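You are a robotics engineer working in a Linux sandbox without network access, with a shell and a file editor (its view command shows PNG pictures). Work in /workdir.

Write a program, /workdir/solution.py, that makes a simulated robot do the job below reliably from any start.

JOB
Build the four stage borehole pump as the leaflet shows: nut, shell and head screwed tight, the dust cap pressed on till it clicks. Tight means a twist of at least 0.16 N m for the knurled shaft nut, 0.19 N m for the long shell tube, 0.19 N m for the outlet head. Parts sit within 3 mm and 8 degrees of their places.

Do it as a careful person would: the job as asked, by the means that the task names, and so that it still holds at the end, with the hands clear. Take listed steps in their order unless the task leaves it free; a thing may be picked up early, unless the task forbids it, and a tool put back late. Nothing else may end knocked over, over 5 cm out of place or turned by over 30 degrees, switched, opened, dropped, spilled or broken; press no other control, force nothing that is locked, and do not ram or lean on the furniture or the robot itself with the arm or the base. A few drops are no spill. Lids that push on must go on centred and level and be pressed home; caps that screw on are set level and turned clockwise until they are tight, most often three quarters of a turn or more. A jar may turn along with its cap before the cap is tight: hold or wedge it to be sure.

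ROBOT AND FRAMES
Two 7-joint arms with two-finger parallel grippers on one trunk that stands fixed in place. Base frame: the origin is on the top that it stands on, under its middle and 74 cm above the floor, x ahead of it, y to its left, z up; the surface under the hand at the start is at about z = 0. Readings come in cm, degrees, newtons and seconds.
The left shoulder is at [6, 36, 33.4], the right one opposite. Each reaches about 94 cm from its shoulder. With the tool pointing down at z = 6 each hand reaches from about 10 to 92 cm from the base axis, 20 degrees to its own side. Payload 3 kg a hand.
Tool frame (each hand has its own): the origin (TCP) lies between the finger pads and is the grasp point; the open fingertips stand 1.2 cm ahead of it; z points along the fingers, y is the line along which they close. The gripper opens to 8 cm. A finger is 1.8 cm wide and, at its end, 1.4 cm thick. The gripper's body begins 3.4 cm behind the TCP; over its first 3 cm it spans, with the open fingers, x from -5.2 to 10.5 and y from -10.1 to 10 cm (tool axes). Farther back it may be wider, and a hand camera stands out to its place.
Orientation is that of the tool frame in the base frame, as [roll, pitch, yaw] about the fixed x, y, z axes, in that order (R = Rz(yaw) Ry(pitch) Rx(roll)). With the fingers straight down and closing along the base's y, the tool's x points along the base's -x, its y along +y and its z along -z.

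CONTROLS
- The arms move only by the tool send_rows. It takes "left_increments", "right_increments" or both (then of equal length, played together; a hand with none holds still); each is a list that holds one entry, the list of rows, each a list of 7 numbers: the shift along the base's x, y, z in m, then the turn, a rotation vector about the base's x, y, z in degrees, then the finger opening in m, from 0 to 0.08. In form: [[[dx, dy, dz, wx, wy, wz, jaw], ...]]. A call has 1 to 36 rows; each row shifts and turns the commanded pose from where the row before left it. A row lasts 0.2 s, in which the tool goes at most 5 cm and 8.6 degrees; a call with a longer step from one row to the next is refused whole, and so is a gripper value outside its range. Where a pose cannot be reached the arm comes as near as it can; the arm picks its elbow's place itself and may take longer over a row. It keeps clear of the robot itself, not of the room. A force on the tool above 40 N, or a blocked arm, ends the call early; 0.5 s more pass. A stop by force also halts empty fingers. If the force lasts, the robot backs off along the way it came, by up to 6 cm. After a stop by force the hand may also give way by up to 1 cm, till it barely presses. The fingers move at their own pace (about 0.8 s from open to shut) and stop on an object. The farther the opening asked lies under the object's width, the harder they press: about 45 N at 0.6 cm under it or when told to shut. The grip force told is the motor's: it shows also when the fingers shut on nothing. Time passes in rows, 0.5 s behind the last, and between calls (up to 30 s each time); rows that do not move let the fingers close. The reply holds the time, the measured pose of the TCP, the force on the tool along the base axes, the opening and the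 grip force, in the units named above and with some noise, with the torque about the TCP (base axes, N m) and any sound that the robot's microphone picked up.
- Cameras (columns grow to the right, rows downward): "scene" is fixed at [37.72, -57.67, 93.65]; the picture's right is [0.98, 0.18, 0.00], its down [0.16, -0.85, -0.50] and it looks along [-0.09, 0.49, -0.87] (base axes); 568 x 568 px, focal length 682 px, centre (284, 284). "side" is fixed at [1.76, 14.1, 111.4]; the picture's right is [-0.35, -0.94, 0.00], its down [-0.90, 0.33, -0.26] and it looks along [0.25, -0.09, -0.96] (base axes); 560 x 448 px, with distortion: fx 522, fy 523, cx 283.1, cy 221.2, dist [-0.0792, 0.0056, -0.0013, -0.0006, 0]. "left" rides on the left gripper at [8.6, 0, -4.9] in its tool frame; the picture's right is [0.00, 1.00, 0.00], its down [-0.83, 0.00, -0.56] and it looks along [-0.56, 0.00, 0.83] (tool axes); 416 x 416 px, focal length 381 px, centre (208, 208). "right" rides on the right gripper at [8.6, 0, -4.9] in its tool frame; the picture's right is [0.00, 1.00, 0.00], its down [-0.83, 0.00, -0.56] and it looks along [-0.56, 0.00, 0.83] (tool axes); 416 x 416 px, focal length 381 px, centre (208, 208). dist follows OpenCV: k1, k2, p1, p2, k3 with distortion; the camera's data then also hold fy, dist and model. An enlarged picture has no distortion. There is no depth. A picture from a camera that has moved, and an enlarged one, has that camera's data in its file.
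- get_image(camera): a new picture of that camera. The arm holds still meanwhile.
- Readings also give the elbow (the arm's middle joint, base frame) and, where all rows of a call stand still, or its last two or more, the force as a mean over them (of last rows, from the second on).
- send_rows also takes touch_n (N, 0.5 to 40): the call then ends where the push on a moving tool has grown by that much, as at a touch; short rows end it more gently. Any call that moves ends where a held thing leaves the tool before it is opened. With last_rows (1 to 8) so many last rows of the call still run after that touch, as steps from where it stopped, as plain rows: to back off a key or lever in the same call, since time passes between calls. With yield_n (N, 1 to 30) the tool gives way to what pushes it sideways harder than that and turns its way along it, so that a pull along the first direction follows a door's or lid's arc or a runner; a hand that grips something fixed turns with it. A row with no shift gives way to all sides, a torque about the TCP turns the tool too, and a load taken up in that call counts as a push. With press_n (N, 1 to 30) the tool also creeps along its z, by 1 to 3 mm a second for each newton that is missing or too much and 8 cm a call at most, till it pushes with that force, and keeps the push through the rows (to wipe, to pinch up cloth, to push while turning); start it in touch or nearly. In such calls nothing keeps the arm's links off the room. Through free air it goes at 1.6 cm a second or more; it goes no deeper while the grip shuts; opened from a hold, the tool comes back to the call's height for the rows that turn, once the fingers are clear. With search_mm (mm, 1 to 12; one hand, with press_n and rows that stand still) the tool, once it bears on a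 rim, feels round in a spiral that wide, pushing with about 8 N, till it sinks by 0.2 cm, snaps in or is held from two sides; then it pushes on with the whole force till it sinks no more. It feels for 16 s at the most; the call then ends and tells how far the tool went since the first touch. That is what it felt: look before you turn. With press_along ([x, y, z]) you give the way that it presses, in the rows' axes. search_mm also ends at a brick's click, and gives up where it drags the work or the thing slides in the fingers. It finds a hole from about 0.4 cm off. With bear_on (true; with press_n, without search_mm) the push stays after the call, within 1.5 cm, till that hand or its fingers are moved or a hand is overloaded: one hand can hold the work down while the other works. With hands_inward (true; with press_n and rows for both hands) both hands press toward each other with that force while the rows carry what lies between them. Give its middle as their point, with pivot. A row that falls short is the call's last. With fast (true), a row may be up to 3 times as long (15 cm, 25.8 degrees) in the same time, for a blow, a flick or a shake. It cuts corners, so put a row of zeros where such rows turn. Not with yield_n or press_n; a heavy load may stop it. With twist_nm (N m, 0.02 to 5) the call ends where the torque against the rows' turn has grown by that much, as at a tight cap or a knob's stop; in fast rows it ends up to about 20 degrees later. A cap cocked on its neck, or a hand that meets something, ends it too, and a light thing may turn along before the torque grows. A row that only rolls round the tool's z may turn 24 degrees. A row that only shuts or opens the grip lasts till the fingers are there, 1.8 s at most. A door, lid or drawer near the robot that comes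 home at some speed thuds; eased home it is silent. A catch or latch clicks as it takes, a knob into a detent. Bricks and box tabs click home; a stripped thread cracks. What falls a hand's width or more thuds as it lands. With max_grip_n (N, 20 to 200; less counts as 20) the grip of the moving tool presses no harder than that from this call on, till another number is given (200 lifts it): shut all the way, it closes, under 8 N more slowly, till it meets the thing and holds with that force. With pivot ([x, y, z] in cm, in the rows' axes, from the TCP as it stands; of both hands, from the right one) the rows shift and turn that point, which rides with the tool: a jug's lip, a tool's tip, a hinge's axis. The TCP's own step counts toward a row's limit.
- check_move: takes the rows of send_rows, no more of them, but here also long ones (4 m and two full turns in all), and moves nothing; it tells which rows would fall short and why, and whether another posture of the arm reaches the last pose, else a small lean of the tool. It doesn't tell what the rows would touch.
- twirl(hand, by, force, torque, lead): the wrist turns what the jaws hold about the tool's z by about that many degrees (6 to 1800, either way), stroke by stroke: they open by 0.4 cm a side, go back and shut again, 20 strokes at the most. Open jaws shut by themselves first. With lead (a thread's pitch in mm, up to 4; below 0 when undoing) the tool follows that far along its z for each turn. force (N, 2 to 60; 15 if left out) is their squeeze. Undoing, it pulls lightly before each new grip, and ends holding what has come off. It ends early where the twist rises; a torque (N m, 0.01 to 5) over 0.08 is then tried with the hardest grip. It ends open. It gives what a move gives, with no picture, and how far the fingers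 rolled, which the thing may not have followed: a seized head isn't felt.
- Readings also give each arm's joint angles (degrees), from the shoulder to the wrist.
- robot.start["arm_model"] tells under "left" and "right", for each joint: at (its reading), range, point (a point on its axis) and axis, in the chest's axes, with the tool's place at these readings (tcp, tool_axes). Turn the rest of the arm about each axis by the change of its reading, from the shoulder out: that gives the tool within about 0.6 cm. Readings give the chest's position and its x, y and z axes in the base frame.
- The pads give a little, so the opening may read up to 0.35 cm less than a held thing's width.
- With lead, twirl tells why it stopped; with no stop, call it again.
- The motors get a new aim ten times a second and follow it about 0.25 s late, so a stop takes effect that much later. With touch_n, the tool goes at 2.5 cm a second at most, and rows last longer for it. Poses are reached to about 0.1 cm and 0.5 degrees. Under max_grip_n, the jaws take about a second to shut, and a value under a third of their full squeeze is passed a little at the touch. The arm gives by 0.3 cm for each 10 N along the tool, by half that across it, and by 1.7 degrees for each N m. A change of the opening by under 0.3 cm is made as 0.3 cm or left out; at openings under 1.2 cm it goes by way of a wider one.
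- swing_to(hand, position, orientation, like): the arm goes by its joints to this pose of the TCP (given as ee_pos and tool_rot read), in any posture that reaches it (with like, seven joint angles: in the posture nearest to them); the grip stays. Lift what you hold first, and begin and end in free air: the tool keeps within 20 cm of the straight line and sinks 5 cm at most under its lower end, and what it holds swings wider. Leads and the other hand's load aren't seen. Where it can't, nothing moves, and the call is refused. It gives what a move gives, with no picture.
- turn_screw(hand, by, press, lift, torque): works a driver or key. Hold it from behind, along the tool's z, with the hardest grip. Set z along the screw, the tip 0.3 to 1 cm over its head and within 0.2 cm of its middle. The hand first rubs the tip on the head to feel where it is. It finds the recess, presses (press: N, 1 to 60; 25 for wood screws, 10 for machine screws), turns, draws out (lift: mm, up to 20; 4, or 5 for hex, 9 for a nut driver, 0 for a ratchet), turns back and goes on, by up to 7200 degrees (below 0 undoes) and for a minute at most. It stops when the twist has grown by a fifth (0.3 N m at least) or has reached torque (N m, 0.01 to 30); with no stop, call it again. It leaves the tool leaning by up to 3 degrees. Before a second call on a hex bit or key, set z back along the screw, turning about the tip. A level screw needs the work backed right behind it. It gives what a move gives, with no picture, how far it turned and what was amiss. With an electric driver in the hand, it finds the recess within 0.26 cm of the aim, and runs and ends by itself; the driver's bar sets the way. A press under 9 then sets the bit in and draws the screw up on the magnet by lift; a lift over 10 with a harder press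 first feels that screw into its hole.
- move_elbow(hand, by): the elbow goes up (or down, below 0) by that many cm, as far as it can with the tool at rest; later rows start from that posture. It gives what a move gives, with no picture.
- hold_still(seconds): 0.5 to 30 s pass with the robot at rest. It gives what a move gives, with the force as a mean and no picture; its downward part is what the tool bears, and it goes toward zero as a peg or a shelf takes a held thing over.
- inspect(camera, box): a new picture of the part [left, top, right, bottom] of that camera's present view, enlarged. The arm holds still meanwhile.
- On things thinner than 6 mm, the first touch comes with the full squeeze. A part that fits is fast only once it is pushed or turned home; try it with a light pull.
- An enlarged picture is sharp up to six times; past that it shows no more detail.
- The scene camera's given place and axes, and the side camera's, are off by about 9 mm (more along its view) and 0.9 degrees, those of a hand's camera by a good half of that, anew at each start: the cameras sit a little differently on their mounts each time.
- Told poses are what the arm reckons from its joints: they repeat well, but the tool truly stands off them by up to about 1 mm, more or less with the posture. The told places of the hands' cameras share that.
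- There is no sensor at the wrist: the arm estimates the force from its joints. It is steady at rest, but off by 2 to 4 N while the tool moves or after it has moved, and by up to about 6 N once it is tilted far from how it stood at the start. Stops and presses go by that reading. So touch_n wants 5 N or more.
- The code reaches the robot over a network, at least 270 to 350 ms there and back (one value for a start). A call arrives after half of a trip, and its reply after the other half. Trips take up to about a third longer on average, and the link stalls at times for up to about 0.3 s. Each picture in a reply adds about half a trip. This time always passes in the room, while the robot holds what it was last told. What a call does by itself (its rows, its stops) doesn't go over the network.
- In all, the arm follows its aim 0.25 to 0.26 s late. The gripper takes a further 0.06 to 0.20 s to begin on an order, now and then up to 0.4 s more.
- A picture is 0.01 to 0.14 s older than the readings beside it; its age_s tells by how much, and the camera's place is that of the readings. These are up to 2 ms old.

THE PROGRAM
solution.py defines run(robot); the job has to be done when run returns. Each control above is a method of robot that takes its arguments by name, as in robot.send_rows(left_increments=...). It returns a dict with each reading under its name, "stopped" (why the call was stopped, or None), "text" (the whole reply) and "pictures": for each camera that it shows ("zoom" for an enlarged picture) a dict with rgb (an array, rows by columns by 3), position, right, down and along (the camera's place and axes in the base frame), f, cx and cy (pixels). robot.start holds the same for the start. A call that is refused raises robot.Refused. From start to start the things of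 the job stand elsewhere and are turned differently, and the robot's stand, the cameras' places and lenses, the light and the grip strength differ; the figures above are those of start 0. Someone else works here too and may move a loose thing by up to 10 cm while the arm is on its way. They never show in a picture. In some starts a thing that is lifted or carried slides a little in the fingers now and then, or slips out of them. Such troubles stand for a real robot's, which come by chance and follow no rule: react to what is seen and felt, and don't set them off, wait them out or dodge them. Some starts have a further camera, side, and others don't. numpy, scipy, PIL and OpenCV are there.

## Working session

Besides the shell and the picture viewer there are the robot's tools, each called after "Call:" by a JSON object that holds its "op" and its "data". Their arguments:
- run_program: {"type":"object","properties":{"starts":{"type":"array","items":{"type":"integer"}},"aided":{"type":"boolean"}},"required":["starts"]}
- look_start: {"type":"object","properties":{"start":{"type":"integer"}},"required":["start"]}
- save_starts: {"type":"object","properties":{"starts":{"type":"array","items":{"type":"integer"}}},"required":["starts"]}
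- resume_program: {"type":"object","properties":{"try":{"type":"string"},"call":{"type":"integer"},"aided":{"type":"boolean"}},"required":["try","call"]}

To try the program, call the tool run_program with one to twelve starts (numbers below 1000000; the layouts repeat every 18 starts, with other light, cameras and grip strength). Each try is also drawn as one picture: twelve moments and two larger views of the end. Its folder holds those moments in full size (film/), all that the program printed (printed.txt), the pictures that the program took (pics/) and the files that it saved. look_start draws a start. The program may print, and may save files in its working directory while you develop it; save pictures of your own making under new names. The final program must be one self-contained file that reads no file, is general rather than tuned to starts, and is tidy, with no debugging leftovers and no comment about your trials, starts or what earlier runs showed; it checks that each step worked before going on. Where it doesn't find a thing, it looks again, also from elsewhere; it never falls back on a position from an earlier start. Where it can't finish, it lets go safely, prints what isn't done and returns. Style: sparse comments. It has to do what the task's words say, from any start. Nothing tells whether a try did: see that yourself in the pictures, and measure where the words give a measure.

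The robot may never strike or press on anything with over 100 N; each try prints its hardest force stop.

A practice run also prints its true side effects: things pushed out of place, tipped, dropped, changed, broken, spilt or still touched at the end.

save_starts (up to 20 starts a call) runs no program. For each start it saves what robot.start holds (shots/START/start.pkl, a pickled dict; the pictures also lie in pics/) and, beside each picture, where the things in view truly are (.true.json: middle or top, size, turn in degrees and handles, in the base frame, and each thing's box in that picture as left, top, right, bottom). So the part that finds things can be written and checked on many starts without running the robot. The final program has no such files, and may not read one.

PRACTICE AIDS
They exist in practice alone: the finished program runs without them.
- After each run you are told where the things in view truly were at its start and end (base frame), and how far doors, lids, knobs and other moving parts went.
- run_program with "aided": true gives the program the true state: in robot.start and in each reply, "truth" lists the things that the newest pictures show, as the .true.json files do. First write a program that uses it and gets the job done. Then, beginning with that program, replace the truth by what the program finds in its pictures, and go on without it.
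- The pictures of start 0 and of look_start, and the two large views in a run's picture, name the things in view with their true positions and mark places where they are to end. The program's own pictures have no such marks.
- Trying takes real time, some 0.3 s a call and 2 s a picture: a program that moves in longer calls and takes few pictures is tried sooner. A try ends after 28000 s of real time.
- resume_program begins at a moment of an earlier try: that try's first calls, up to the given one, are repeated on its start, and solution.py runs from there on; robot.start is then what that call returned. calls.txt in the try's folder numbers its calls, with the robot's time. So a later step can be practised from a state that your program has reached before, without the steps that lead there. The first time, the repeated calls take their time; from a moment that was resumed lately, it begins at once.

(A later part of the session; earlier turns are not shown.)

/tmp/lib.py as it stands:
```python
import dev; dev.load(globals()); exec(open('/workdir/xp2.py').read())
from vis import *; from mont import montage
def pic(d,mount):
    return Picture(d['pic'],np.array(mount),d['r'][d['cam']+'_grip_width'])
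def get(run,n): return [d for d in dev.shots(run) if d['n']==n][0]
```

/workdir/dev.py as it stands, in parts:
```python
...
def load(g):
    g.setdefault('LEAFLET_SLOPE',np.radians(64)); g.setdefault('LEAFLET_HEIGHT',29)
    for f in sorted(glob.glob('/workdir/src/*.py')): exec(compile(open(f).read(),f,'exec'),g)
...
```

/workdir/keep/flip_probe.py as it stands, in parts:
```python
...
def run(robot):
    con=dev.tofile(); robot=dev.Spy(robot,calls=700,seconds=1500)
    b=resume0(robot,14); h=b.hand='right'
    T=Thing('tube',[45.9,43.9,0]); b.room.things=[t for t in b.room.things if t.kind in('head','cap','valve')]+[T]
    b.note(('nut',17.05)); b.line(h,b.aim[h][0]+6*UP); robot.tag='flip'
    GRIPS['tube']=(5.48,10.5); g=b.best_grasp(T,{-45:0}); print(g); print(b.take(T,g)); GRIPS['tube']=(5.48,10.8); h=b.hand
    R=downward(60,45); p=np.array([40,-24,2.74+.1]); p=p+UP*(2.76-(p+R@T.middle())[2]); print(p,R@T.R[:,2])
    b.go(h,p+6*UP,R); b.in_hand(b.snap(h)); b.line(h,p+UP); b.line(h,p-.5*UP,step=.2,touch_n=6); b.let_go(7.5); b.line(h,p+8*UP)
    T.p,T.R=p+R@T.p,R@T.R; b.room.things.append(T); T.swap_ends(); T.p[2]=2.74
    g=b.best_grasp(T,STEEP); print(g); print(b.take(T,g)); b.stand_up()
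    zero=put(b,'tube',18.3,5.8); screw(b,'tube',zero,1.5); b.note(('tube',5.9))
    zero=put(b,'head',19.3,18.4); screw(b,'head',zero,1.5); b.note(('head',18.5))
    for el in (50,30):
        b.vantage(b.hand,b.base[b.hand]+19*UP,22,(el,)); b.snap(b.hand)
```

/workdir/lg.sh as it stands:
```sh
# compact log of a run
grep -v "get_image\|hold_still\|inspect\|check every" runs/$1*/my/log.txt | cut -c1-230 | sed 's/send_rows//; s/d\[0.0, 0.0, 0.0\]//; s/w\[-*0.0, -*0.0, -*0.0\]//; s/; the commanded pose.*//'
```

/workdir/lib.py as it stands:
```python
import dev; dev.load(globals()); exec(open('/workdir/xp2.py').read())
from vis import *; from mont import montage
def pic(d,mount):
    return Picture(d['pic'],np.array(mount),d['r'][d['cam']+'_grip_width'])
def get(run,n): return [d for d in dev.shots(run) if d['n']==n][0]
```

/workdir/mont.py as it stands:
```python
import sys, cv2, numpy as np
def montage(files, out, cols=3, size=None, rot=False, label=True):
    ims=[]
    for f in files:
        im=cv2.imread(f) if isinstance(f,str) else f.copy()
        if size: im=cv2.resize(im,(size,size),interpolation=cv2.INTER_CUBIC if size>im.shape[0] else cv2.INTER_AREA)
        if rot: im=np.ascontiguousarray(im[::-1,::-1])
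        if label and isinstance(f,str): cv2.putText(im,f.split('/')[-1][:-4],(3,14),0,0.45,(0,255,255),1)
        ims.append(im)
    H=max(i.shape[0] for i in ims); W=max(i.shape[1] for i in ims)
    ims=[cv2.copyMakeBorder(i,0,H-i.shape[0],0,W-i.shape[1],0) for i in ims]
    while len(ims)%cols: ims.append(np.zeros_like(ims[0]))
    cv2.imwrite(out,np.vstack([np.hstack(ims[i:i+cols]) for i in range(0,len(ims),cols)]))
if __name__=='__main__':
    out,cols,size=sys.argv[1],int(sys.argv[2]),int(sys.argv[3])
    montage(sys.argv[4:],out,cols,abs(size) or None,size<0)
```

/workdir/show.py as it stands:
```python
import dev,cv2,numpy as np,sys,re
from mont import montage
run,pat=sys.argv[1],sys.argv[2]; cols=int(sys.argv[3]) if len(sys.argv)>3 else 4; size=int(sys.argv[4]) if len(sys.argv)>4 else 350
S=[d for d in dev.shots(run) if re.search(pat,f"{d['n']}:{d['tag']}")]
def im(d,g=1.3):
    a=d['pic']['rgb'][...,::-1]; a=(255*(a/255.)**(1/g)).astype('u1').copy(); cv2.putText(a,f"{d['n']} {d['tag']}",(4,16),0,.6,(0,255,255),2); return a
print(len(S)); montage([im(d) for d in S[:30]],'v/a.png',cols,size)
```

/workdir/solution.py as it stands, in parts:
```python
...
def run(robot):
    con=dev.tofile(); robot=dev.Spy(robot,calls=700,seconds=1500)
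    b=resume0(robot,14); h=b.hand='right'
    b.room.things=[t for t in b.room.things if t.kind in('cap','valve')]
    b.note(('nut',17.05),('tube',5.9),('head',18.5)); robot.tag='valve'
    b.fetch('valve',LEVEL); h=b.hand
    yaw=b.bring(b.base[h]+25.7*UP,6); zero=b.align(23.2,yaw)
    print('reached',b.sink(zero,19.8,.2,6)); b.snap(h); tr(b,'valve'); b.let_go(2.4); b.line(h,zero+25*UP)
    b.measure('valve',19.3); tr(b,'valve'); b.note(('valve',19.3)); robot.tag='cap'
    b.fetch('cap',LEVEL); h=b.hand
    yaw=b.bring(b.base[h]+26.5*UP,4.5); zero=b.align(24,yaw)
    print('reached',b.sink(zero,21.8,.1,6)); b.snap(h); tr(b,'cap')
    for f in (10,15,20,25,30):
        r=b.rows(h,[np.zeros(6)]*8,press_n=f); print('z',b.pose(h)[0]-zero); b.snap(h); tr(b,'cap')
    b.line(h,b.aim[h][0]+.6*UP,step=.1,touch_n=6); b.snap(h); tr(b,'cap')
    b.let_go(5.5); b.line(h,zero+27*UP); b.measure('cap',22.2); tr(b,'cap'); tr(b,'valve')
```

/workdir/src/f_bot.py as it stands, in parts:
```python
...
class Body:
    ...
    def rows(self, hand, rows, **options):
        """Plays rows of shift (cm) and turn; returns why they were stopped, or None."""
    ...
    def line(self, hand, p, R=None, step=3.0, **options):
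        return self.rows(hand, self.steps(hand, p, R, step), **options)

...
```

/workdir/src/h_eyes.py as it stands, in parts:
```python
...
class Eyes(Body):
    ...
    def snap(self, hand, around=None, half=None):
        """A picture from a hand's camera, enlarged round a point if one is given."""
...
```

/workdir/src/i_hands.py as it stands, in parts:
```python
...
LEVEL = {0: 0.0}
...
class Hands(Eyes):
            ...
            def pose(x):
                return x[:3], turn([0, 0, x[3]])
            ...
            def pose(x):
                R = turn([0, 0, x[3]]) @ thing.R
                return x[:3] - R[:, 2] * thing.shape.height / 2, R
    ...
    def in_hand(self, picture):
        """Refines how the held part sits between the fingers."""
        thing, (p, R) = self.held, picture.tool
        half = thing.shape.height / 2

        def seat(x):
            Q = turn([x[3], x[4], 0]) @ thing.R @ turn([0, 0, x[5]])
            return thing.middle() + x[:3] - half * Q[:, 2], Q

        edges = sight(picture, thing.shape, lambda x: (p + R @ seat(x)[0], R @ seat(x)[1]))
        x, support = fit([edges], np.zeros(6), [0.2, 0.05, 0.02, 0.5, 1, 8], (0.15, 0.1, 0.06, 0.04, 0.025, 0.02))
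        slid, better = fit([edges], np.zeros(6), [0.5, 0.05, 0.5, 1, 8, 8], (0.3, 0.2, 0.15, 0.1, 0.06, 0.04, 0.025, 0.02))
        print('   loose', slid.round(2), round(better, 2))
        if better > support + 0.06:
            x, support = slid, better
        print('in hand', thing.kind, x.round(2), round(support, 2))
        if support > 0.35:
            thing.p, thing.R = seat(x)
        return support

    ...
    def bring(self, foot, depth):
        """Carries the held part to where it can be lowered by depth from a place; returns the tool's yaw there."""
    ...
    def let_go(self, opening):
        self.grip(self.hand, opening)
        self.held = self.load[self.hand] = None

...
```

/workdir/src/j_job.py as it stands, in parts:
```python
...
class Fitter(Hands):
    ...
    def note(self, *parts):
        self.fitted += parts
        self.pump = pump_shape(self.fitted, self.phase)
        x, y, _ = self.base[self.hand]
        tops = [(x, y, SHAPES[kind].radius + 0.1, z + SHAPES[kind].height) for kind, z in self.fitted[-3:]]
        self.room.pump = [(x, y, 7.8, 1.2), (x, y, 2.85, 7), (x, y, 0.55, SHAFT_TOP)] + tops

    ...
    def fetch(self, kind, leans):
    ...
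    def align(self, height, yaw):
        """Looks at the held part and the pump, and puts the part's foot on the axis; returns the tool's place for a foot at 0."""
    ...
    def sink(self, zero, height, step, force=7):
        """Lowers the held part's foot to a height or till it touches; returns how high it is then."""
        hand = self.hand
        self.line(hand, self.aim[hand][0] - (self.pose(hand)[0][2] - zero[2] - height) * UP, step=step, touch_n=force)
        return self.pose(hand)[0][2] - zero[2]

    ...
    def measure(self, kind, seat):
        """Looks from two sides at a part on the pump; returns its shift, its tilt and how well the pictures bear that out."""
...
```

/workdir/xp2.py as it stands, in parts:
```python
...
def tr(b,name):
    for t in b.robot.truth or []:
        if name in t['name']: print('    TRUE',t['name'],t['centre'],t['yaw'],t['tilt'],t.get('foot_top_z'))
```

View /workdir/v/a.png

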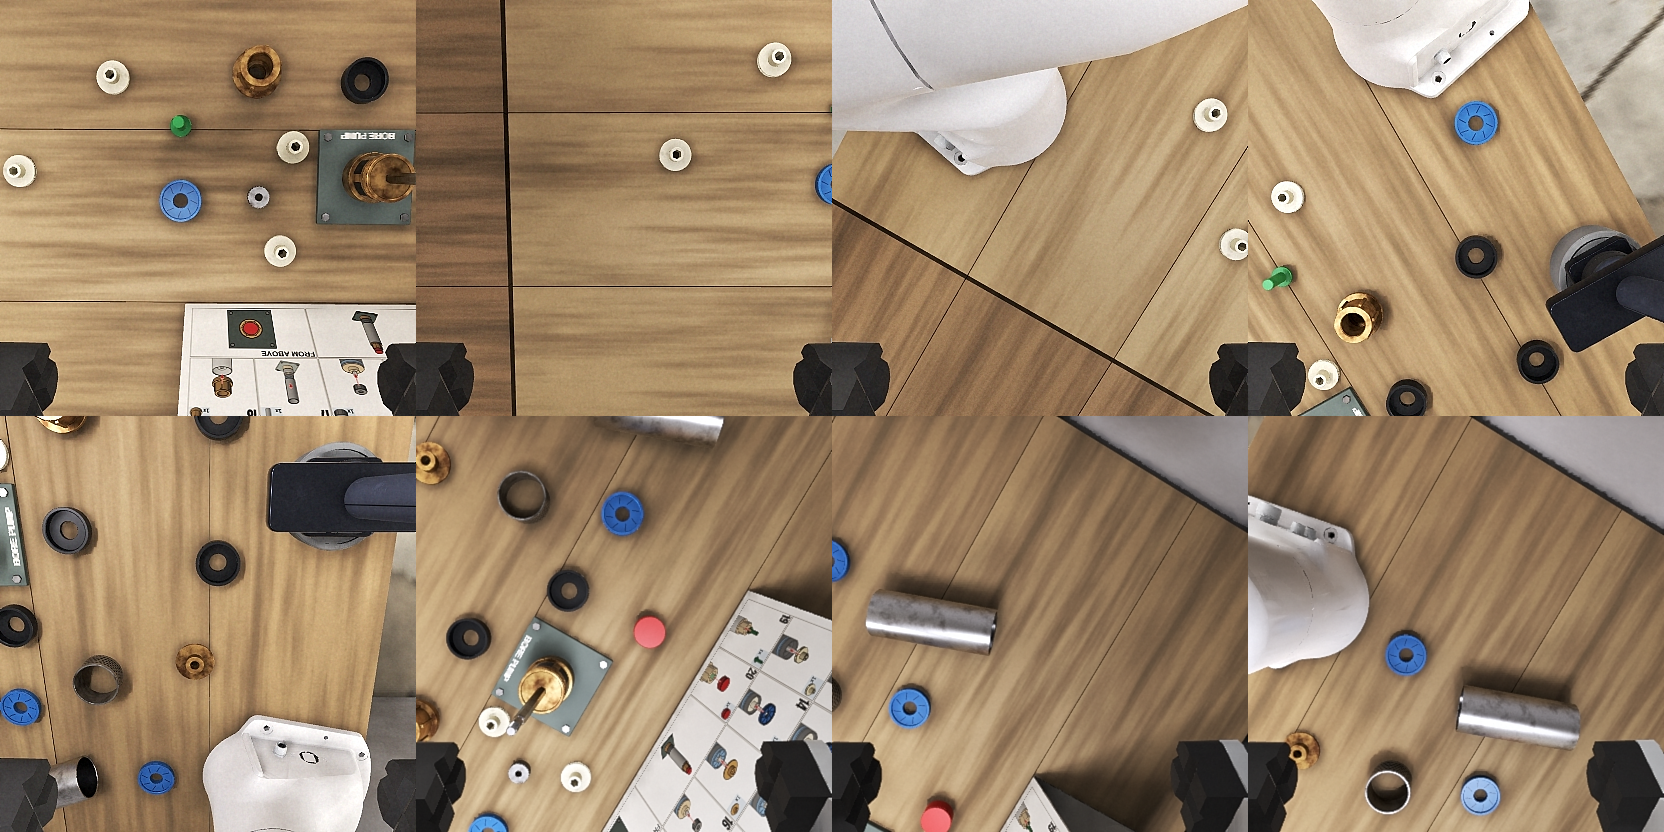

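```bash
cd /workdir; ls runs/015_start0 runs/029_start6; cat runs/029_start6/my/log.txt | cut -c1-200 | head -40; ls runs/015_start0/*.py runs/029_start6/*.py 2>/dev/null; cat runs/029_start6/solution.py 2>/dev/null; ls shots/0/pics; python3 -c "
import json;d=json.load(open('shots/0/pics/000_scene.true.json'));print(type(d));print(json.dumps(d)[:1500])"
```

```text
runs/015_start0:
calls.txt
film
film.png
my
pics
printed.txt
solution.py

runs/029_start6:
calls.txt
film
film.png
my
pics
printed.txt
solution.py
  [1] 2.1 swing_to l dq 0  -> [44.61, 36.06, 57.98] [177.4, 6.7, 160.0] F[0.7, -0.7, 1.0] Tz0.03 w8.0 0.1
  [2] 4.8 send_rows r n9 d[-21.83, 13.64, -7.61] w[-15.3, 26.5, 58.6] j8.0  -> [42.5, -12.97, 37.39] [-180.0, -29.1, -119.9] F[-1.8, 0.4, -1.2] Tz0.1 w8.0 0.2
  [3] 6.1 hold_still r  {'seconds': 0.5} -> [42.47, -12.96, 37.35] [-180.0, -29.1, -119.9] F[-1.2, 0.2, -1.9] Tz0.1 w8.0 0.1
  [4] get_image right survey_42_-14
  [5] 9.5 send_rows r n10 d[2.55, -28.96, 0.0] w[0.0, -0.0, -60.0] j8.0  -> [45.09, -42.04, 37.33] [179.8, -29.3, -179.9] F[-2.2, 1.5, -1.7] Tz0.21 w8.0 0.0
  [6] 10.8 hold_still r  {'seconds': 0.5} -> [45.08, -42.03, 37.33] [179.9, -29.3, -179.8] F[-2.4, 1.5, -1.8] Tz0.13 w8.0 0.1
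  [7] get_image right survey_44_-42
  [8] 13.9 swing_to r dq 1  -> [16.57, -44.96, 37.33] [-180.0, -29.0, 120.1] F[-0.6, -2.0, -0.6] Tz-0.1 w8.0 0.0
  [9] 15.2 hold_still r  {'seconds': 0.5} -> [16.58, -44.96, 37.33] [-180.0, -29.0, 120.2] F[-0.4, -1.9, -0.7] Tz-0.11 w8.0 0.1
  [10] get_image right survey_16_-44
  [11] 20.2 swing_to r dq 2  -> [10.54, -13.08, 37.39] [-179.8, -29.4, -120.0] F[0.4, -0.4, -0.6] Tz0.06 w8.0 0.1
  [12] 21.5 hold_still r  {'seconds': 0.5} -> [10.55, -13.09, 37.39] [-179.8, -29.4, -120.1] F[0.6, -0.4, -0.7] Tz0.05 w8.0 0.0
  [13] get_image right survey_10_-14
  [14] 24.4 send_rows r n7 d[1.45, 19.72, -0.71] w[12.7, -3.4, 29.9] j8.0  -> [11.99, 6.78, 36.62] [-179.9, -16.5, -89.9] F[-0.1, -0.3, -1.5] Tz0.06 w8.0 0.0
  [15] 25.7 hold_still r  {'seconds': 0.5} -> [12.02, 6.7, 36.64] [-179.9, -16.3, -90.1] F[0.0, -0.5, -1.2] Tz0.01 w8.0 0.0
  [16] get_image right survey_12_14
  [17] 30.8 swing_to r dq 0  -> [39.35, -49.51, 39.99] [-179.9, 0.0, 157.9] F[-2.4, 2.1, -0.7] Tz-0.01 w8.0 0.1
  [18] 32.4 swing_to r dq 1  -> [36.1, -61.35, 41.51] [-180.0, 0.1, 139.8] F[-2.4, -0.4, -0.8] Tz-0.15 w8.0 0.1
  [19] 35.5 send_rows l n11 d[-2.07, -22.98, -20.62] w[21.6, 29.5, -38.1] j8.0  -> [42.46, 12.98, 37.4] [-179.9, -29.2, 120.1] F[1.1, 0.4, 0.6] Tz0.4 w8.0 0.0
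  [20] 36.8 hold_still l  {'seconds': 0.5} -> [42.56, 13.0, 37.38] [-179.9, -29.2, 120.1] F[0.9, -0.3, -0.1] Tz0.35 w8.0 0.1
  [21] get_image left survey_42_14
  [22] 40.2 send_rows l n10 d[2.0, 28.0, 0.0] w[-0.0, -0.0, -0.0] j8.0  -> [44.6, 41.09, 37.43] [-179.8, -29.0, 120.1] F[1.3, -0.8, -0.7] Tz0.13 w8.0 0.0
  [23] 41.5 hold_still l  {'seconds': 0.5} -> [44.57, 41.03, 37.41] [-179.9, -29.1, 120.1] F[1.3, -0.8, -0.8] Tz0.13 w8.0 0.0
  [24] get_image left survey_44_42
  [25] 44.7 swing_to l dq 4  -> [22.57, 41.0, 37.33] [-179.9, -29.1, 119.8] F[0.8, -0.1, -0.5] Tz0.25 w8.0 0.1
  [26] 46.0 hold_still l  {'seconds': 0.5} -> [22.58, 41.0, 37.34] [-179.9, -29.1, 119.8] F[0.7, -0.2, -0.6] Tz0.25 w8.0 0.1
  [27] get_image left survey_22_42
runs/015_start0/solution.py
runs/029_start6/solution.py
import sys; sys.path.insert(0,'/workdir')
import dev; dev.load(globals()); exec(open('/workdir/xp2.py').read())
def run(robot):
    con=dev.tofile(); robot=dev.Spy(robot,calls=100,seconds=400); b=Fitter(robot)
    for h,x,y in SURVEY:
        robot.tag=f'survey_{x}_{y}'
        b.vantage(h,np.array([x,y,0.]),46,(85,72,60,50)); b.snap(h)
000_left.json
000_left.png
000_left.true.json
000_right.json
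000_right.png
000_right.true.json
000_scene.json
000_scene.png
000_scene.true.json
000_side.json
000_side.png
000_side.true.json
<class 'dict'>
{"time_s": 0.0, "things": [{"name": "strainer sleeve", "centre": [25.7, 20.9, 1.4], "size": [5.4, 5.4, 2.8], "yaw": -80.0, "tilt": 0, "foot_top_z": [0.0, 2.8], "box": [280, 146, 311, 179]}, {"name": "stage bowl", "centre": [11.4, -8.1, 0.8], "size": [4.9, 4.9, 1.6], "yaw": 74.0, "tilt": 0, "foot_top_z": [0.0, 1.6], "box": [160, 277, 192, 308]}, {"name": "stage impeller", "centre": [47.3, -5.7, 0.9], "size": [3.7, 3.5, 1.8], "yaw": 15.0, "tilt": 0, "foot_top_z": [0.0, 1.8], "box": [393, 303, 418, 325]}, {"name": "diffuser plate", "centre": [19.4, 36.0, 0.5], "size": [4.9, 4.9, 1.0], "yaw": 58.0, "tilt": 0, "foot_top_z": [0.0, 1.0], "box": [262, 90, 288, 112]}, {"name": "stage bowl", "centre": [27.6, 3.3, 0.8], "size": [4.9, 4.9, 1.6], "yaw": -58.0, "tilt": 0, "foot_top_z": [0.0, 1.6], "box": [275, 232, 305, 262]}, {"name": "stage impeller", "centre": [37.9, -36.4, 0.9], "size": [3.7, 3.5, 1.8], "yaw": -25.0, "tilt": 0, "foot_top_z": [0.0, 1.8], "box": [303, 489, 331, 518]}, {"name": "diffuser plate", "centre": [36.2, 25.2, 0.5], "size": [4.9, 4.9, 1.0], "yaw": 114.0, "tilt": 0, "foot_top_z": [0.0, 1.0], "box": [343, 143, 371, 166]}, {"name": "stage bowl", "centre": [35.1, 14.2, 0.8], "size": [4.9, 4.9, 1.6], "yaw": 64.0, "tilt": 0, "foot_top_z": [0.0, 1.6], "box": [329, 187, 358, 215]}, {"name": "stage impeller", "centre": [27.2, -25.3, 0.9], "size": [3.7, 3.5, 1.8], "yaw": 167.0, "tilt": 0, "foot_top_z": [0.0, 1.8], "box": [241, 399, 267, 425]}, {"name": "diffuser plate", "ce
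```

```bash
cd /workdir; cat > /tmp/t.py <<'E'
exec(open('/tmp/lib.py').read())
runs=[f'015_start{i}' for i in range(6)]+[f'029_start{i}' for i in range(6,14)]
import glob
ims=[]
for r in runs:
    S=[pickle.load(open(f,'rb')) for f in sorted(glob.glob(f'/workdir/runs/{r}/my/0*.pkl'))]
    ims+=[S[i]['pic']['rgb'][...,::-1] for i in (0,5)]
montage(ims,'v/a.png',7,280)
E
python3 - < /tmp/t.py
```

```text
(no output)
```

View /workdir/v/a.png

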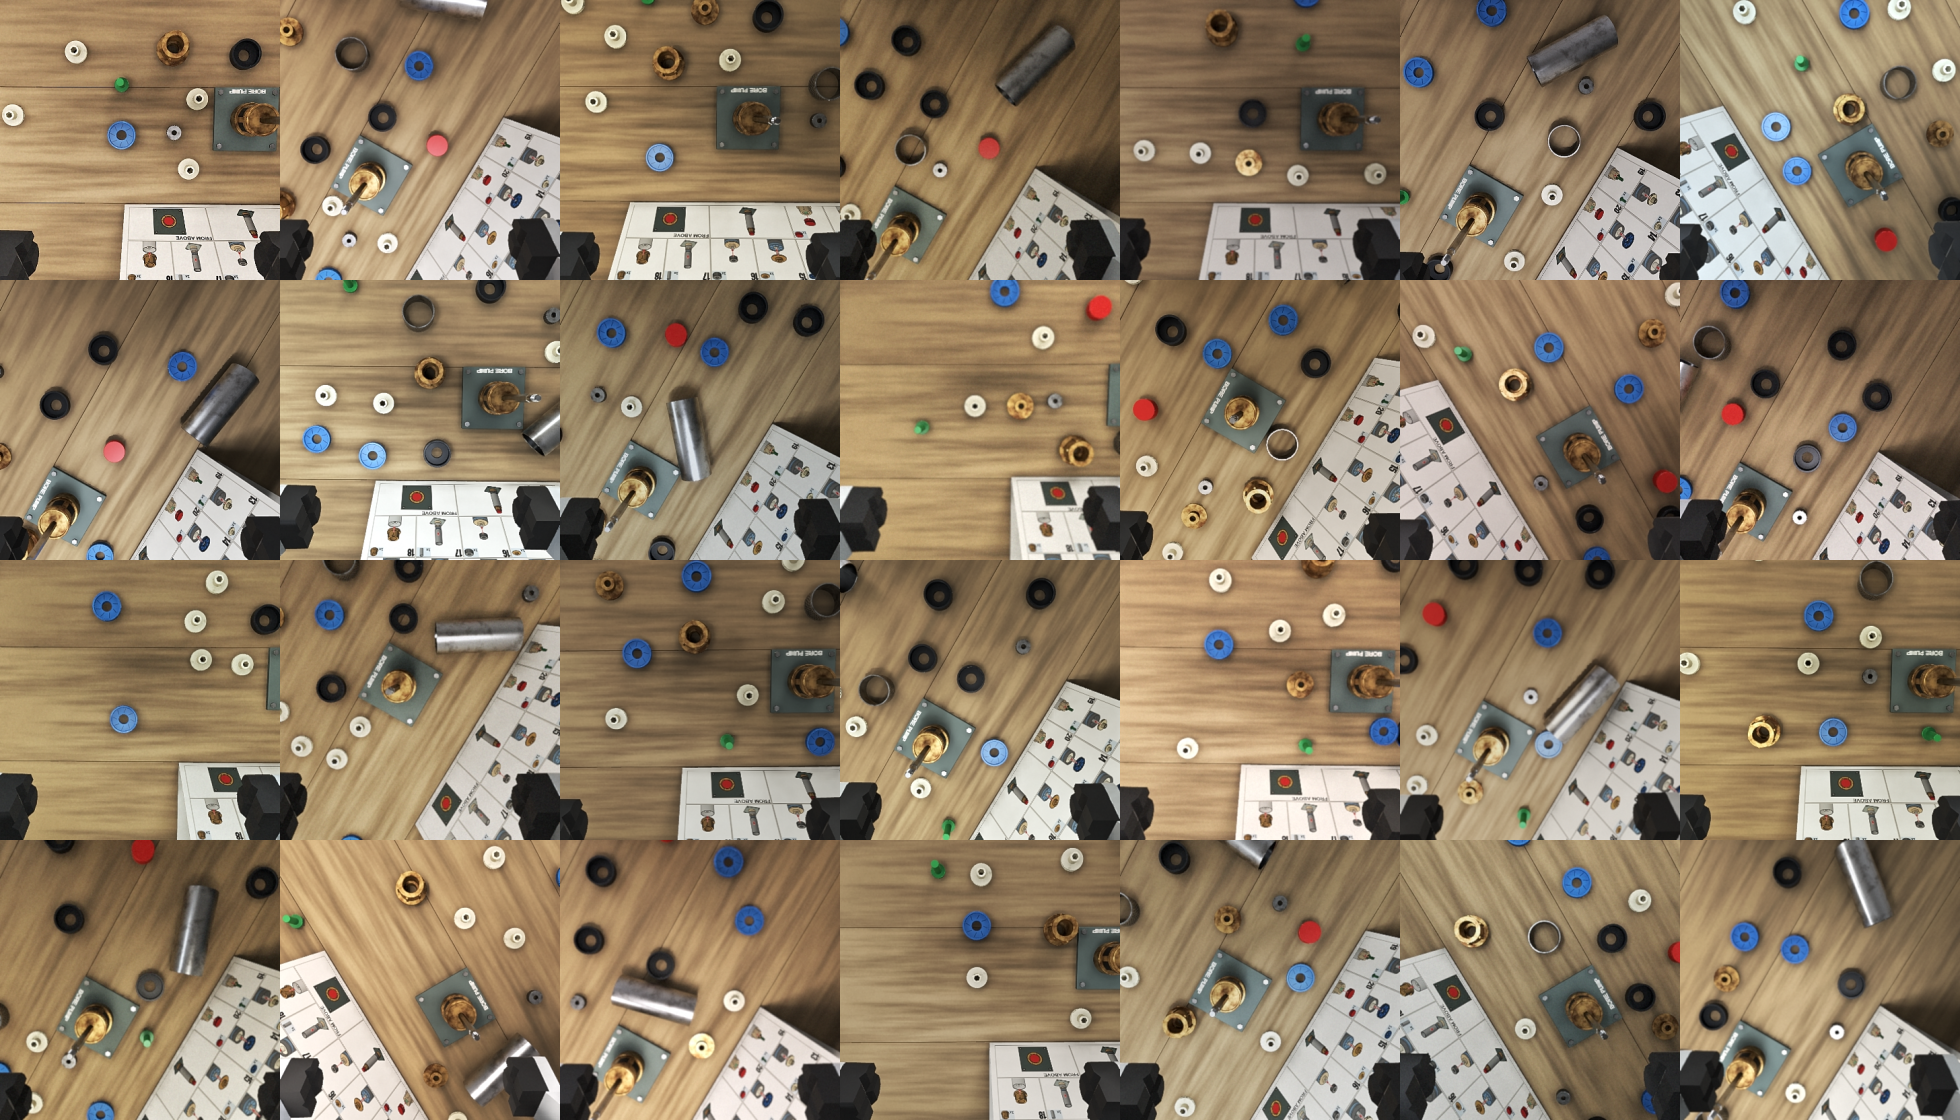

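```bash
cd /workdir; cp keep/flip_probe.py solution.py; python3 - <<'E'
s=open('/workdir/solution.py').read()
s=s[:s.index("    for el in (50,30):")]
s+='''    robot.tag='valve'
    b.fetch('valve',LEVEL); h=b.hand
    yaw=b.bring(b.base[h]+25.7*UP,6); zero=b.align(23.2,yaw)
    print('reached',b.sink(zero,19.0,.2,6)); b.snap(h); tr(b,'valve'); b.let_go(2.4); b.line(h,zero+25*UP)
    b.measure('valve',19.3); tr(b,'valve'); b.note(('valve',19.3)); robot.tag='cap'
    b.fetch('cap',LEVEL); h=b.hand
    yaw=b.bring(b.base[h]+26.5*UP,4.5); zero=b.align(24,yaw)
    print('reached',b.sink(zero,21.8,.1,6)); b.snap(h); tr(b,'cap')
    for f in (10,15,20,25,30):
        r=b.rows(h,[np.zeros(6)]*8,press_n=f); print('z',b.pose(h)[0]-zero); b.snap(h); tr(b,'cap')
    b.line(h,b.aim[h][0]+.6*UP,step=.1,touch_n=6); b.snap(h); tr(b,'cap')
    b.let_go(5.5); b.line(h,zero+27*UP); b.measure('cap',22.2); tr(b,'cap'); tr(b,'valve')
'''
s=s.replace("calls=700,seconds=1500","calls=900,seconds=2000")
open('/workdir/solution.py','w').write(s)
s=open('/workdir/src/i_hands.py').read()
s=s.replace("[0.2, 0.05, 0.02, 0.5, 1, 8]","[0.2, 0.05, 0.1, 0.4, 0.6, 8]")
open('/workdir/src/i_hands.py','w').write(s)
E
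cp solution.py keep/cap_probe.py
```

```text
(no output)
```

Call:
{"op": "resume_program", "data": {"try": "022_start0", "call": 542, "aided": true}}

```text
start 0: the program ran to its end; ended at 1694 s after 220 calls; force stops 0; side effects: none; picture: runs/033_start0/film.png
truly, at the start (base frame, cm): strainer sleeve middle [25.7, 20.9, 1.4], turned -80.0 degrees; stage bowl middle [11.4, -8.1, 0.8], turned 74.0 degrees; stage impeller middle [47.3, -5.7, 0.9], turned 15.0 degrees; diffuser plate middle [19.4, 36.0, 0.5], turned 58.0 degrees; stage bowl middle [27.6, 3.3, 0.8], turned -58.0 degrees; stage impeller middle [37.9, -36.4, 0.9], turned -25.0 degrees; diffuser plate middle [36.2, 25.2, 0.5], turned 114.0 degrees; stage bowl middle [35.1, 14.2, 0.8], turned 64.0 degrees; stage impeller middle [27.2, -25.3, 0.9], turned 167.0 degrees; diffuser plate middle [3.7, -21.6, 0.5], turned -147.0 degrees; stage bowl middle [11.3, 6.8, 0.8], turned -146.0 degrees; stage impeller middle [35.0, -4.5, 0.9], turned -165.0 degrees; diffuser plate middle [41.3, -17.5, 0.5], turned -23.0 degrees; top bearing middle [14.0, 19.0, 0.7], turned 58.0 degrees; check valve middle [32.7, -17.5, 2.1], turned -96.0 degrees; knurled shaft nut middle [40.8, -8.4, 0.6], turned -108.0 degrees
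truly, at the end (base frame, cm): strainer sleeve middle [38.5, 4.0, 4.4], turned -68.0 degrees; stage bowl middle [38.5, 4.0, 9.8], turned 132.0 degrees; stage bowl middle [38.5, 4.0, 7.6], turned 24.0 degrees; top bearing middle [38.5, 4.0, 16.2], turned 118.0 degrees; check valve middle [38.5, 3.9, 21.4], turned -102.0 degrees; long shell tube middle [38.5, 4.0, 12.6], turned -113.0 degrees; outlet head middle [38.5, 4.0, 20.6], turned 11.0 degrees; dust cap middle [38.5, 4.0, 23.3], turned -30.0 degrees; leaflet middle [63.4, 4.0, 13.3], turned -90.0 degrees
```

```bash
cd /workdir; sh lg.sh 033 | grep -v "swing_to\| n1 d\[" | tail -90
```

```text
    TRUE outlet head [38.5, 4.0, 21.1] 10.0 0 [19.0, 23.2]
  [118] 1467.7 twirl r  {'by': 360, 'force': 20, 'torque': 0.3, 'lead': 1.5} -> [38.47, 4.02, 22.12] [-179.5, 1.2, 159.5] F[0.1, -1.1, -0.8] Tz0.43 w7.1 0.0
      >> fingers rolled: 360.0
      >> strokes: 3
z [ 0.05  0.04 19.05]
    TRUE outlet head [38.5, 4.0, 20.9] 9.0 0 [18.8, 23.0]
  [121] 1501.1 twirl r  {'by': 360, 'force': 20, 'torque': 0.3, 'lead': 1.5} -> [38.52, 4.01, 22.03] [-178.3, 1.7, 159.1] F[0.6, -1.6, -1.0] Tz0.36 w7.1 0.1
      >> fingers rolled: 360.0
      >> strokes: 3
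z [ 0.1   0.03 18.96]
    TRUE outlet head [38.5, 4.0, 20.8] 8.0 0 [18.7, 22.9]
  [124] 1542.7 twirl r  {'by': 360, 'force': 20, 'torque': 0.3, 'lead': 1.5} -> [38.52, 4.0, 21.86] [-178.7, -0.7, -138.0] F[1.2, -1.3, -1.0] Tz0.29 w7.1 0.0
      >> fingers rolled: 315.0
      >> strokes: 4
      >> stopped: the twist at the wrist rose to the torque asked for
z [ 0.1   0.02 18.79]
    TRUE outlet head [38.5, 4.0, 20.6] 12.0 0 [18.5, 22.7]
  [127] 1546.6  r n1   j0.0  -> [38.53, 3.99, 21.86] [-178.8, -0.7, -138.0] F[1.3, -1.5, -0.8] Tz0.28 w4.69 45.2
  [128] 1548.2  r n3  w[0.0, 0.0, -3.0] j0.0  -> [38.52, 3.98, 21.85] [-179.0, -0.7, -140.1] F[2.6, -0.8, -1.6] Tz0.9 w4.69 45.3
  [129] 1549.7  r n1   j5.7  -> [38.5, 3.98, 21.85] [-178.9, -0.5, -141.2] F[0.8, -0.6, -1.7] Tz0.3 w5.69 0.1
    TRUE outlet head [38.5, 4.0, 20.6] 11.0 0 [18.5, 22.7]
  [132] 1553.4  r n1   j0.0  -> [38.51, 3.97, 21.84] [-178.9, -0.5, -141.2] F[0.9, -0.7, -1.5] Tz0.29 w4.69 44.8
  [133] 1554.9  r n3  w[0.0, 0.0, -3.0] j0.0  -> [38.5, 3.96, 21.84] [-179.2, -0.9, -142.4] F[1.5, -0.6, -1.7] Tz1.16 w4.69 44.1
  [134] 1556.2  r n1   j5.7  -> [38.48, 3.98, 21.85] [-178.6, -0.7, -144.3] F[0.3, 0.3, -1.5] Tz0.19 w5.69 0.0
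    TRUE outlet head [38.5, 4.0, 20.6] 11.0 0 [18.5, 22.7]
  [137] 1559.4  r n1   j6.3  -> [38.48, 3.97, 21.84] [-178.6, -0.7, -144.3] F[0.1, 0.3, -1.4] Tz0.19 w6.29 0.1
  [138] 1560.9  r n3 d[0.0, 0.0, 7.0]  j6.3  -> [38.51, 3.96, 28.82] [-178.6, -0.6, -144.2] F[0.2, -2.1, -2.2] Tz0.25 w6.29 0.0
== valve [ 32.7 -17.5   0. ] 0.71 ('left', 170, 0) [  63.   25.    1.  117.   -1.   38. -126.]
  [140] 1566.3  l n1   j3.0  -> [44.66, 35.95, 57.97] [177.6, 6.6, 159.9] F[-2.2, 0.5, -1.7] Tz0.07 w2.98 0.1
located valve [ 32.71 -17.53   0.01   2.16] 0.74
  [145] 1575.9  l n7 d[0.01, 0.01, -6.54]  j3.0 {'touch_n': 9} -> [32.76, -17.54, 5.78] [-179.9, -0.1, -10.0] F[-3.1, 1.7, -1.7] Tz0.18 w2.98 0.0
  [146] 1577.4  l n3 d[0.0, -0.0, -1.5]  j3.0 {'touch_n': 9} -> [32.7, -17.48, 4.32] [-179.9, -0.1, -10.0] F[-1.4, 1.9, -0.3] Tz0.22 w2.98 0.1
  [150] 1582.3  l n1   j0.0 {'max_grip_n': 200} -> [32.71, -17.49, 4.22] [-179.9, -0.1, -10.0] F[-1.2, 0.2, -1.2] Tz0.12 w1.08 45.3
  [151] 1583.8  l n3 d[0.0, 0.0, 1.5]  j0.0  -> [32.74, -17.54, 5.71] [-179.9, -0.1, -10.0] F[-2.0, 2.0, -3.4] Tz-0.11 w1.08 44.8
  [152] 1585.7  l n5 d[-0.03, -0.02, 6.6]  j0.0  -> [32.63, -17.51, 12.32] [-179.9, -0.1, -10.0] F[-2.1, 1.7, -1.6] Tz0.04 w1.08 44.4
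  [154] 1590.2  l n3 d[0.0, -0.0, -8.0]  j0.0  -> [38.5, 3.95, 29.98] [179.9, 0.2, -20.0] F[0.5, 1.5, -0.5] Tz-0.03 w1.12 45.2
   loose [ 0.   -0.03 -0.15 -0.03 -1.64 -0.  ] 0.71
in hand valve [-0.06 -0.03 -0.08 -0.04 -0.55 -0.02] 0.68
pump [0.02 0.03 0.01] 0.55
  [159] 1599.6  l n21 d[0.0, 0.0, -4.17]  j0.0 {'touch_n': 6} -> [38.54, 3.94, 23.92] [-179.8, -0.7, -20.1] F[-0.7, 1.2, 1.3] Tz0.14 w1.12 44.7
      >> stopped in row 19 (left hand): the force on the tool changed by as much as was asked
reached 19.71821074926989
    TRUE check valve [38.5, 3.9, 21.8] -104.0 1 [19.7, 23.9]
  [162] 1602.8  l n1   j2.4  -> [38.54, 3.94, 23.92] [-179.8, -0.7, -20.1] F[-0.5, 1.2, 1.1] Tz0.13 w2.41 0.1
  [163] 1604.2  l n2 d[-0.0, 0.03, 5.28]  j2.4  -> [38.51, 3.94, 29.27] [-179.9, -0.7, -20.0] F[-0.9, 1.6, 0.6] Tz-0.18 w2.42 0.0
  [164] 1605.8  l n3 d[1.62, -1.41, 1.15] w[4.1, 7.5, -19.9] j2.4  -> [40.14, 2.55, 30.34] [179.7, 7.9, -40.0] F[-0.2, 0.2, 0.3] Tz-0.1 w2.42 0.1
measured valve [ 0.01  0.02  0.01 -0.   -0.1  -0.04 -0.27  1.07  0.06] 0.67
    TRUE check valve [38.5, 3.9, 21.4] -102.0 0 [19.3, 23.5]
== cap [45.8 14.8  0. ] 0.26 ('left', 20, 0) [ 28.  11.  -0. 147.   0.  23.  48.]
  [170] 1615.3  l n1   j5.5  -> [40.4, 5.1, 30.36] [-180.0, 7.6, 30.2] F[-1.4, 0.9, -1.8] Tz-0.02 w5.52 0.1
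  [172] 1622.5  l n4 d[0.0, -0.0, -12.0]  j5.5  -> [45.77, 14.76, 10.01] [-180.0, -0.2, -160.2] F[-0.5, 2.9, 0.1] Tz0.13 w5.52 0.0
located cap [45.78 14.77  0.02 -5.88] 0.8
  [176] 1628.4  l n7 d[0.0, -0.01, -6.47]  j5.5 {'touch_n': 9} -> [45.8, 14.8, 3.51] [-180.0, -0.2, -160.2] F[-1.4, 2.5, 0.4] Tz0.19 w5.52 0.0
  [177] 1630.2  l n4 d[-0.0, -0.0, -1.5]  j5.5 {'touch_n': 9} -> [45.79, 14.81, 2.08] [-180.0, -0.2, -160.2] F[-0.3, -0.5, 1.2] Tz0.19 w5.52 0.0
  [181] 1635.5  l n1   j0.0 {'max_grip_n': 200} -> [45.78, 14.79, 2.04] [-179.9, 0.2, -159.9] F[0.9, 1.2, -0.4] Tz0.1 w3.58 44.1
  [182] 1637.0  l n3 d[0.0, 0.0, 1.5]  j0.0  -> [45.77, 14.8, 3.5] [-179.9, 0.2, -159.9] F[-0.8, 0.9, -2.3] Tz-0.18 w3.58 44.6
  [183] 1638.9  l n5 d[0.01, 0.04, 6.5]  j0.0  -> [45.78, 14.88, 10.04] [-179.9, 0.1, -159.9] F[0.0, 1.1, -1.8] Tz-0.04 w3.58 44.7
  [184] 1641.6  l n6 d[-0.03, 0.08, 16.04] w[-0.1, -0.1, 0.2] j0.0  -> [45.72, 14.95, 26.06] [-179.9, 0.2, -159.8] F[-0.7, 2.4, -3.0] Tz-0.05 w3.58 44.5
   loose [-0.24 -0.03  0.11 -0.08 -4.81 -0.01] 0.54
in hand cap [-0.02 -0.02 -0.06 -0.05  1.42  0.01] 0.68
pump [ 0.02 -0.    0.01] 0.57
  [192] 1655.1  l n23 d[0.0, 0.0, -2.23]  j0.0 {'touch_n': 6} -> [38.44, 4.08, 24.41] [-179.8, 1.2, 160.0] F[-1.5, 1.6, 0.7] Tz0.33 w3.58 44.8
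      >> stopped in row 19 (left hand): the force on the tool changed by as much as was asked
reached 22.492311523984153
    TRUE dust cap [38.5, 4.0, 23.4] -30.0 1 [22.3, 24.5]
  [195] 1659.4  l n8   j0.0 {'press_n': 10} -> [38.47, 4.03, 24.37] [-179.8, 1.2, 160.0] F[-4.0, 3.8, 9.2] Tz0.34 w3.58 45.0
z [ 0.    0.04 22.45]
    TRUE dust cap [38.5, 4.0, 23.4] -30.0 1 [22.3, 24.4]
  [198] 1664.0  l n8   j0.0 {'press_n': 15} -> [38.46, 4.02, 24.24] [-179.9, 1.3, 160.0] F[-5.3, 4.4, 14.4] Tz0.35 w3.58 44.5
      >> heard: snap
z [-0.01  0.03 22.32]
    TRUE dust cap [38.5, 4.0, 23.3] -30.0 0 [22.2, 24.3]
  [201] 1668.5  l n8   j0.0 {'press_n': 20} -> [38.45, 4.01, 24.24] [-179.9, 1.4, 159.9] F[-7.3, 6.4, 20.7] Tz0.3 w3.58 44.8
z [-0.02  0.02 22.32]
    TRUE dust cap [38.5, 4.0, 23.3] -30.0 0 [22.2, 24.3]
  [204] 1673.0  l n8   j0.0 {'press_n': 25} -> [38.45, 4.02, 24.23] [-179.9, 1.4, 159.9] F[-8.2, 7.7, 23.4] Tz0.32 w3.58 44.4
z [-0.02  0.03 22.31]
    TRUE dust cap [38.5, 4.0, 23.3] -30.0 0 [22.2, 24.3]
  [207] 1677.5  l n8   j0.0 {'press_n': 30} -> [38.45, 4.02, 24.22] [179.9, 1.5, 159.9] F[-9.5, 8.7, 29.3] Tz0.33 w3.58 44.9
z [-0.02  0.03 22.3 ]
    TRUE dust cap [38.5, 4.0, 23.3] -30.0 0 [22.2, 24.3]
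  [210] 1680.8  l n7 d[0.0, 0.0, 0.6]  j0.0 {'touch_n': 6} -> [38.44, 4.03, 24.22] [179.7, 1.6, 159.8] F[-2.3, 1.1, 0.9] Tz0.32 w3.58 44.8
      >> stopped in row 1 (left hand): the force on the tool changed by as much as was asked
    TRUE dust cap [38.5, 4.0, 23.3] -30.0 0 [22.2, 24.3]
  [213] 1684.0  l n1   j5.5  -> [38.44, 4.03, 24.22] [179.7, 1.5, 159.8] F[-2.5, 1.0, 0.5] Tz0.33 w5.47 0.2
  [214] 1685.3  l n2 d[0.03, -0.04, 4.7]  j5.5  -> [38.42, 3.99, 29.01] [179.8, 1.6, 159.8] F[-0.6, 0.4, 0.2] Tz-0.28 w5.47 0.1
  [215] 1686.9  l n3 d[-1.67, 1.38, 3.27] w[-3.4, -5.2, -19.8] j5.5  -> [36.78, 5.33, 32.19] [-179.8, 7.9, 139.9] F[-0.6, 1.5, 0.8] Tz-0.12 w5.47 0.0
measured cap [ 0.01 -0.02  0.02 -0.02  0.02  0.02 -0.62  0.89  0.37] 0.76
    TRUE dust cap [38.5, 4.0, 23.3] -30.0 0 [22.2, 24.3]
    TRUE check valve [38.5, 3.9, 21.4] -102.0 0 [19.3, 23.5]
```

```bash
cd /workdir; python3 show.py 033 "valve|cap" 6 300
```

```text
16
```

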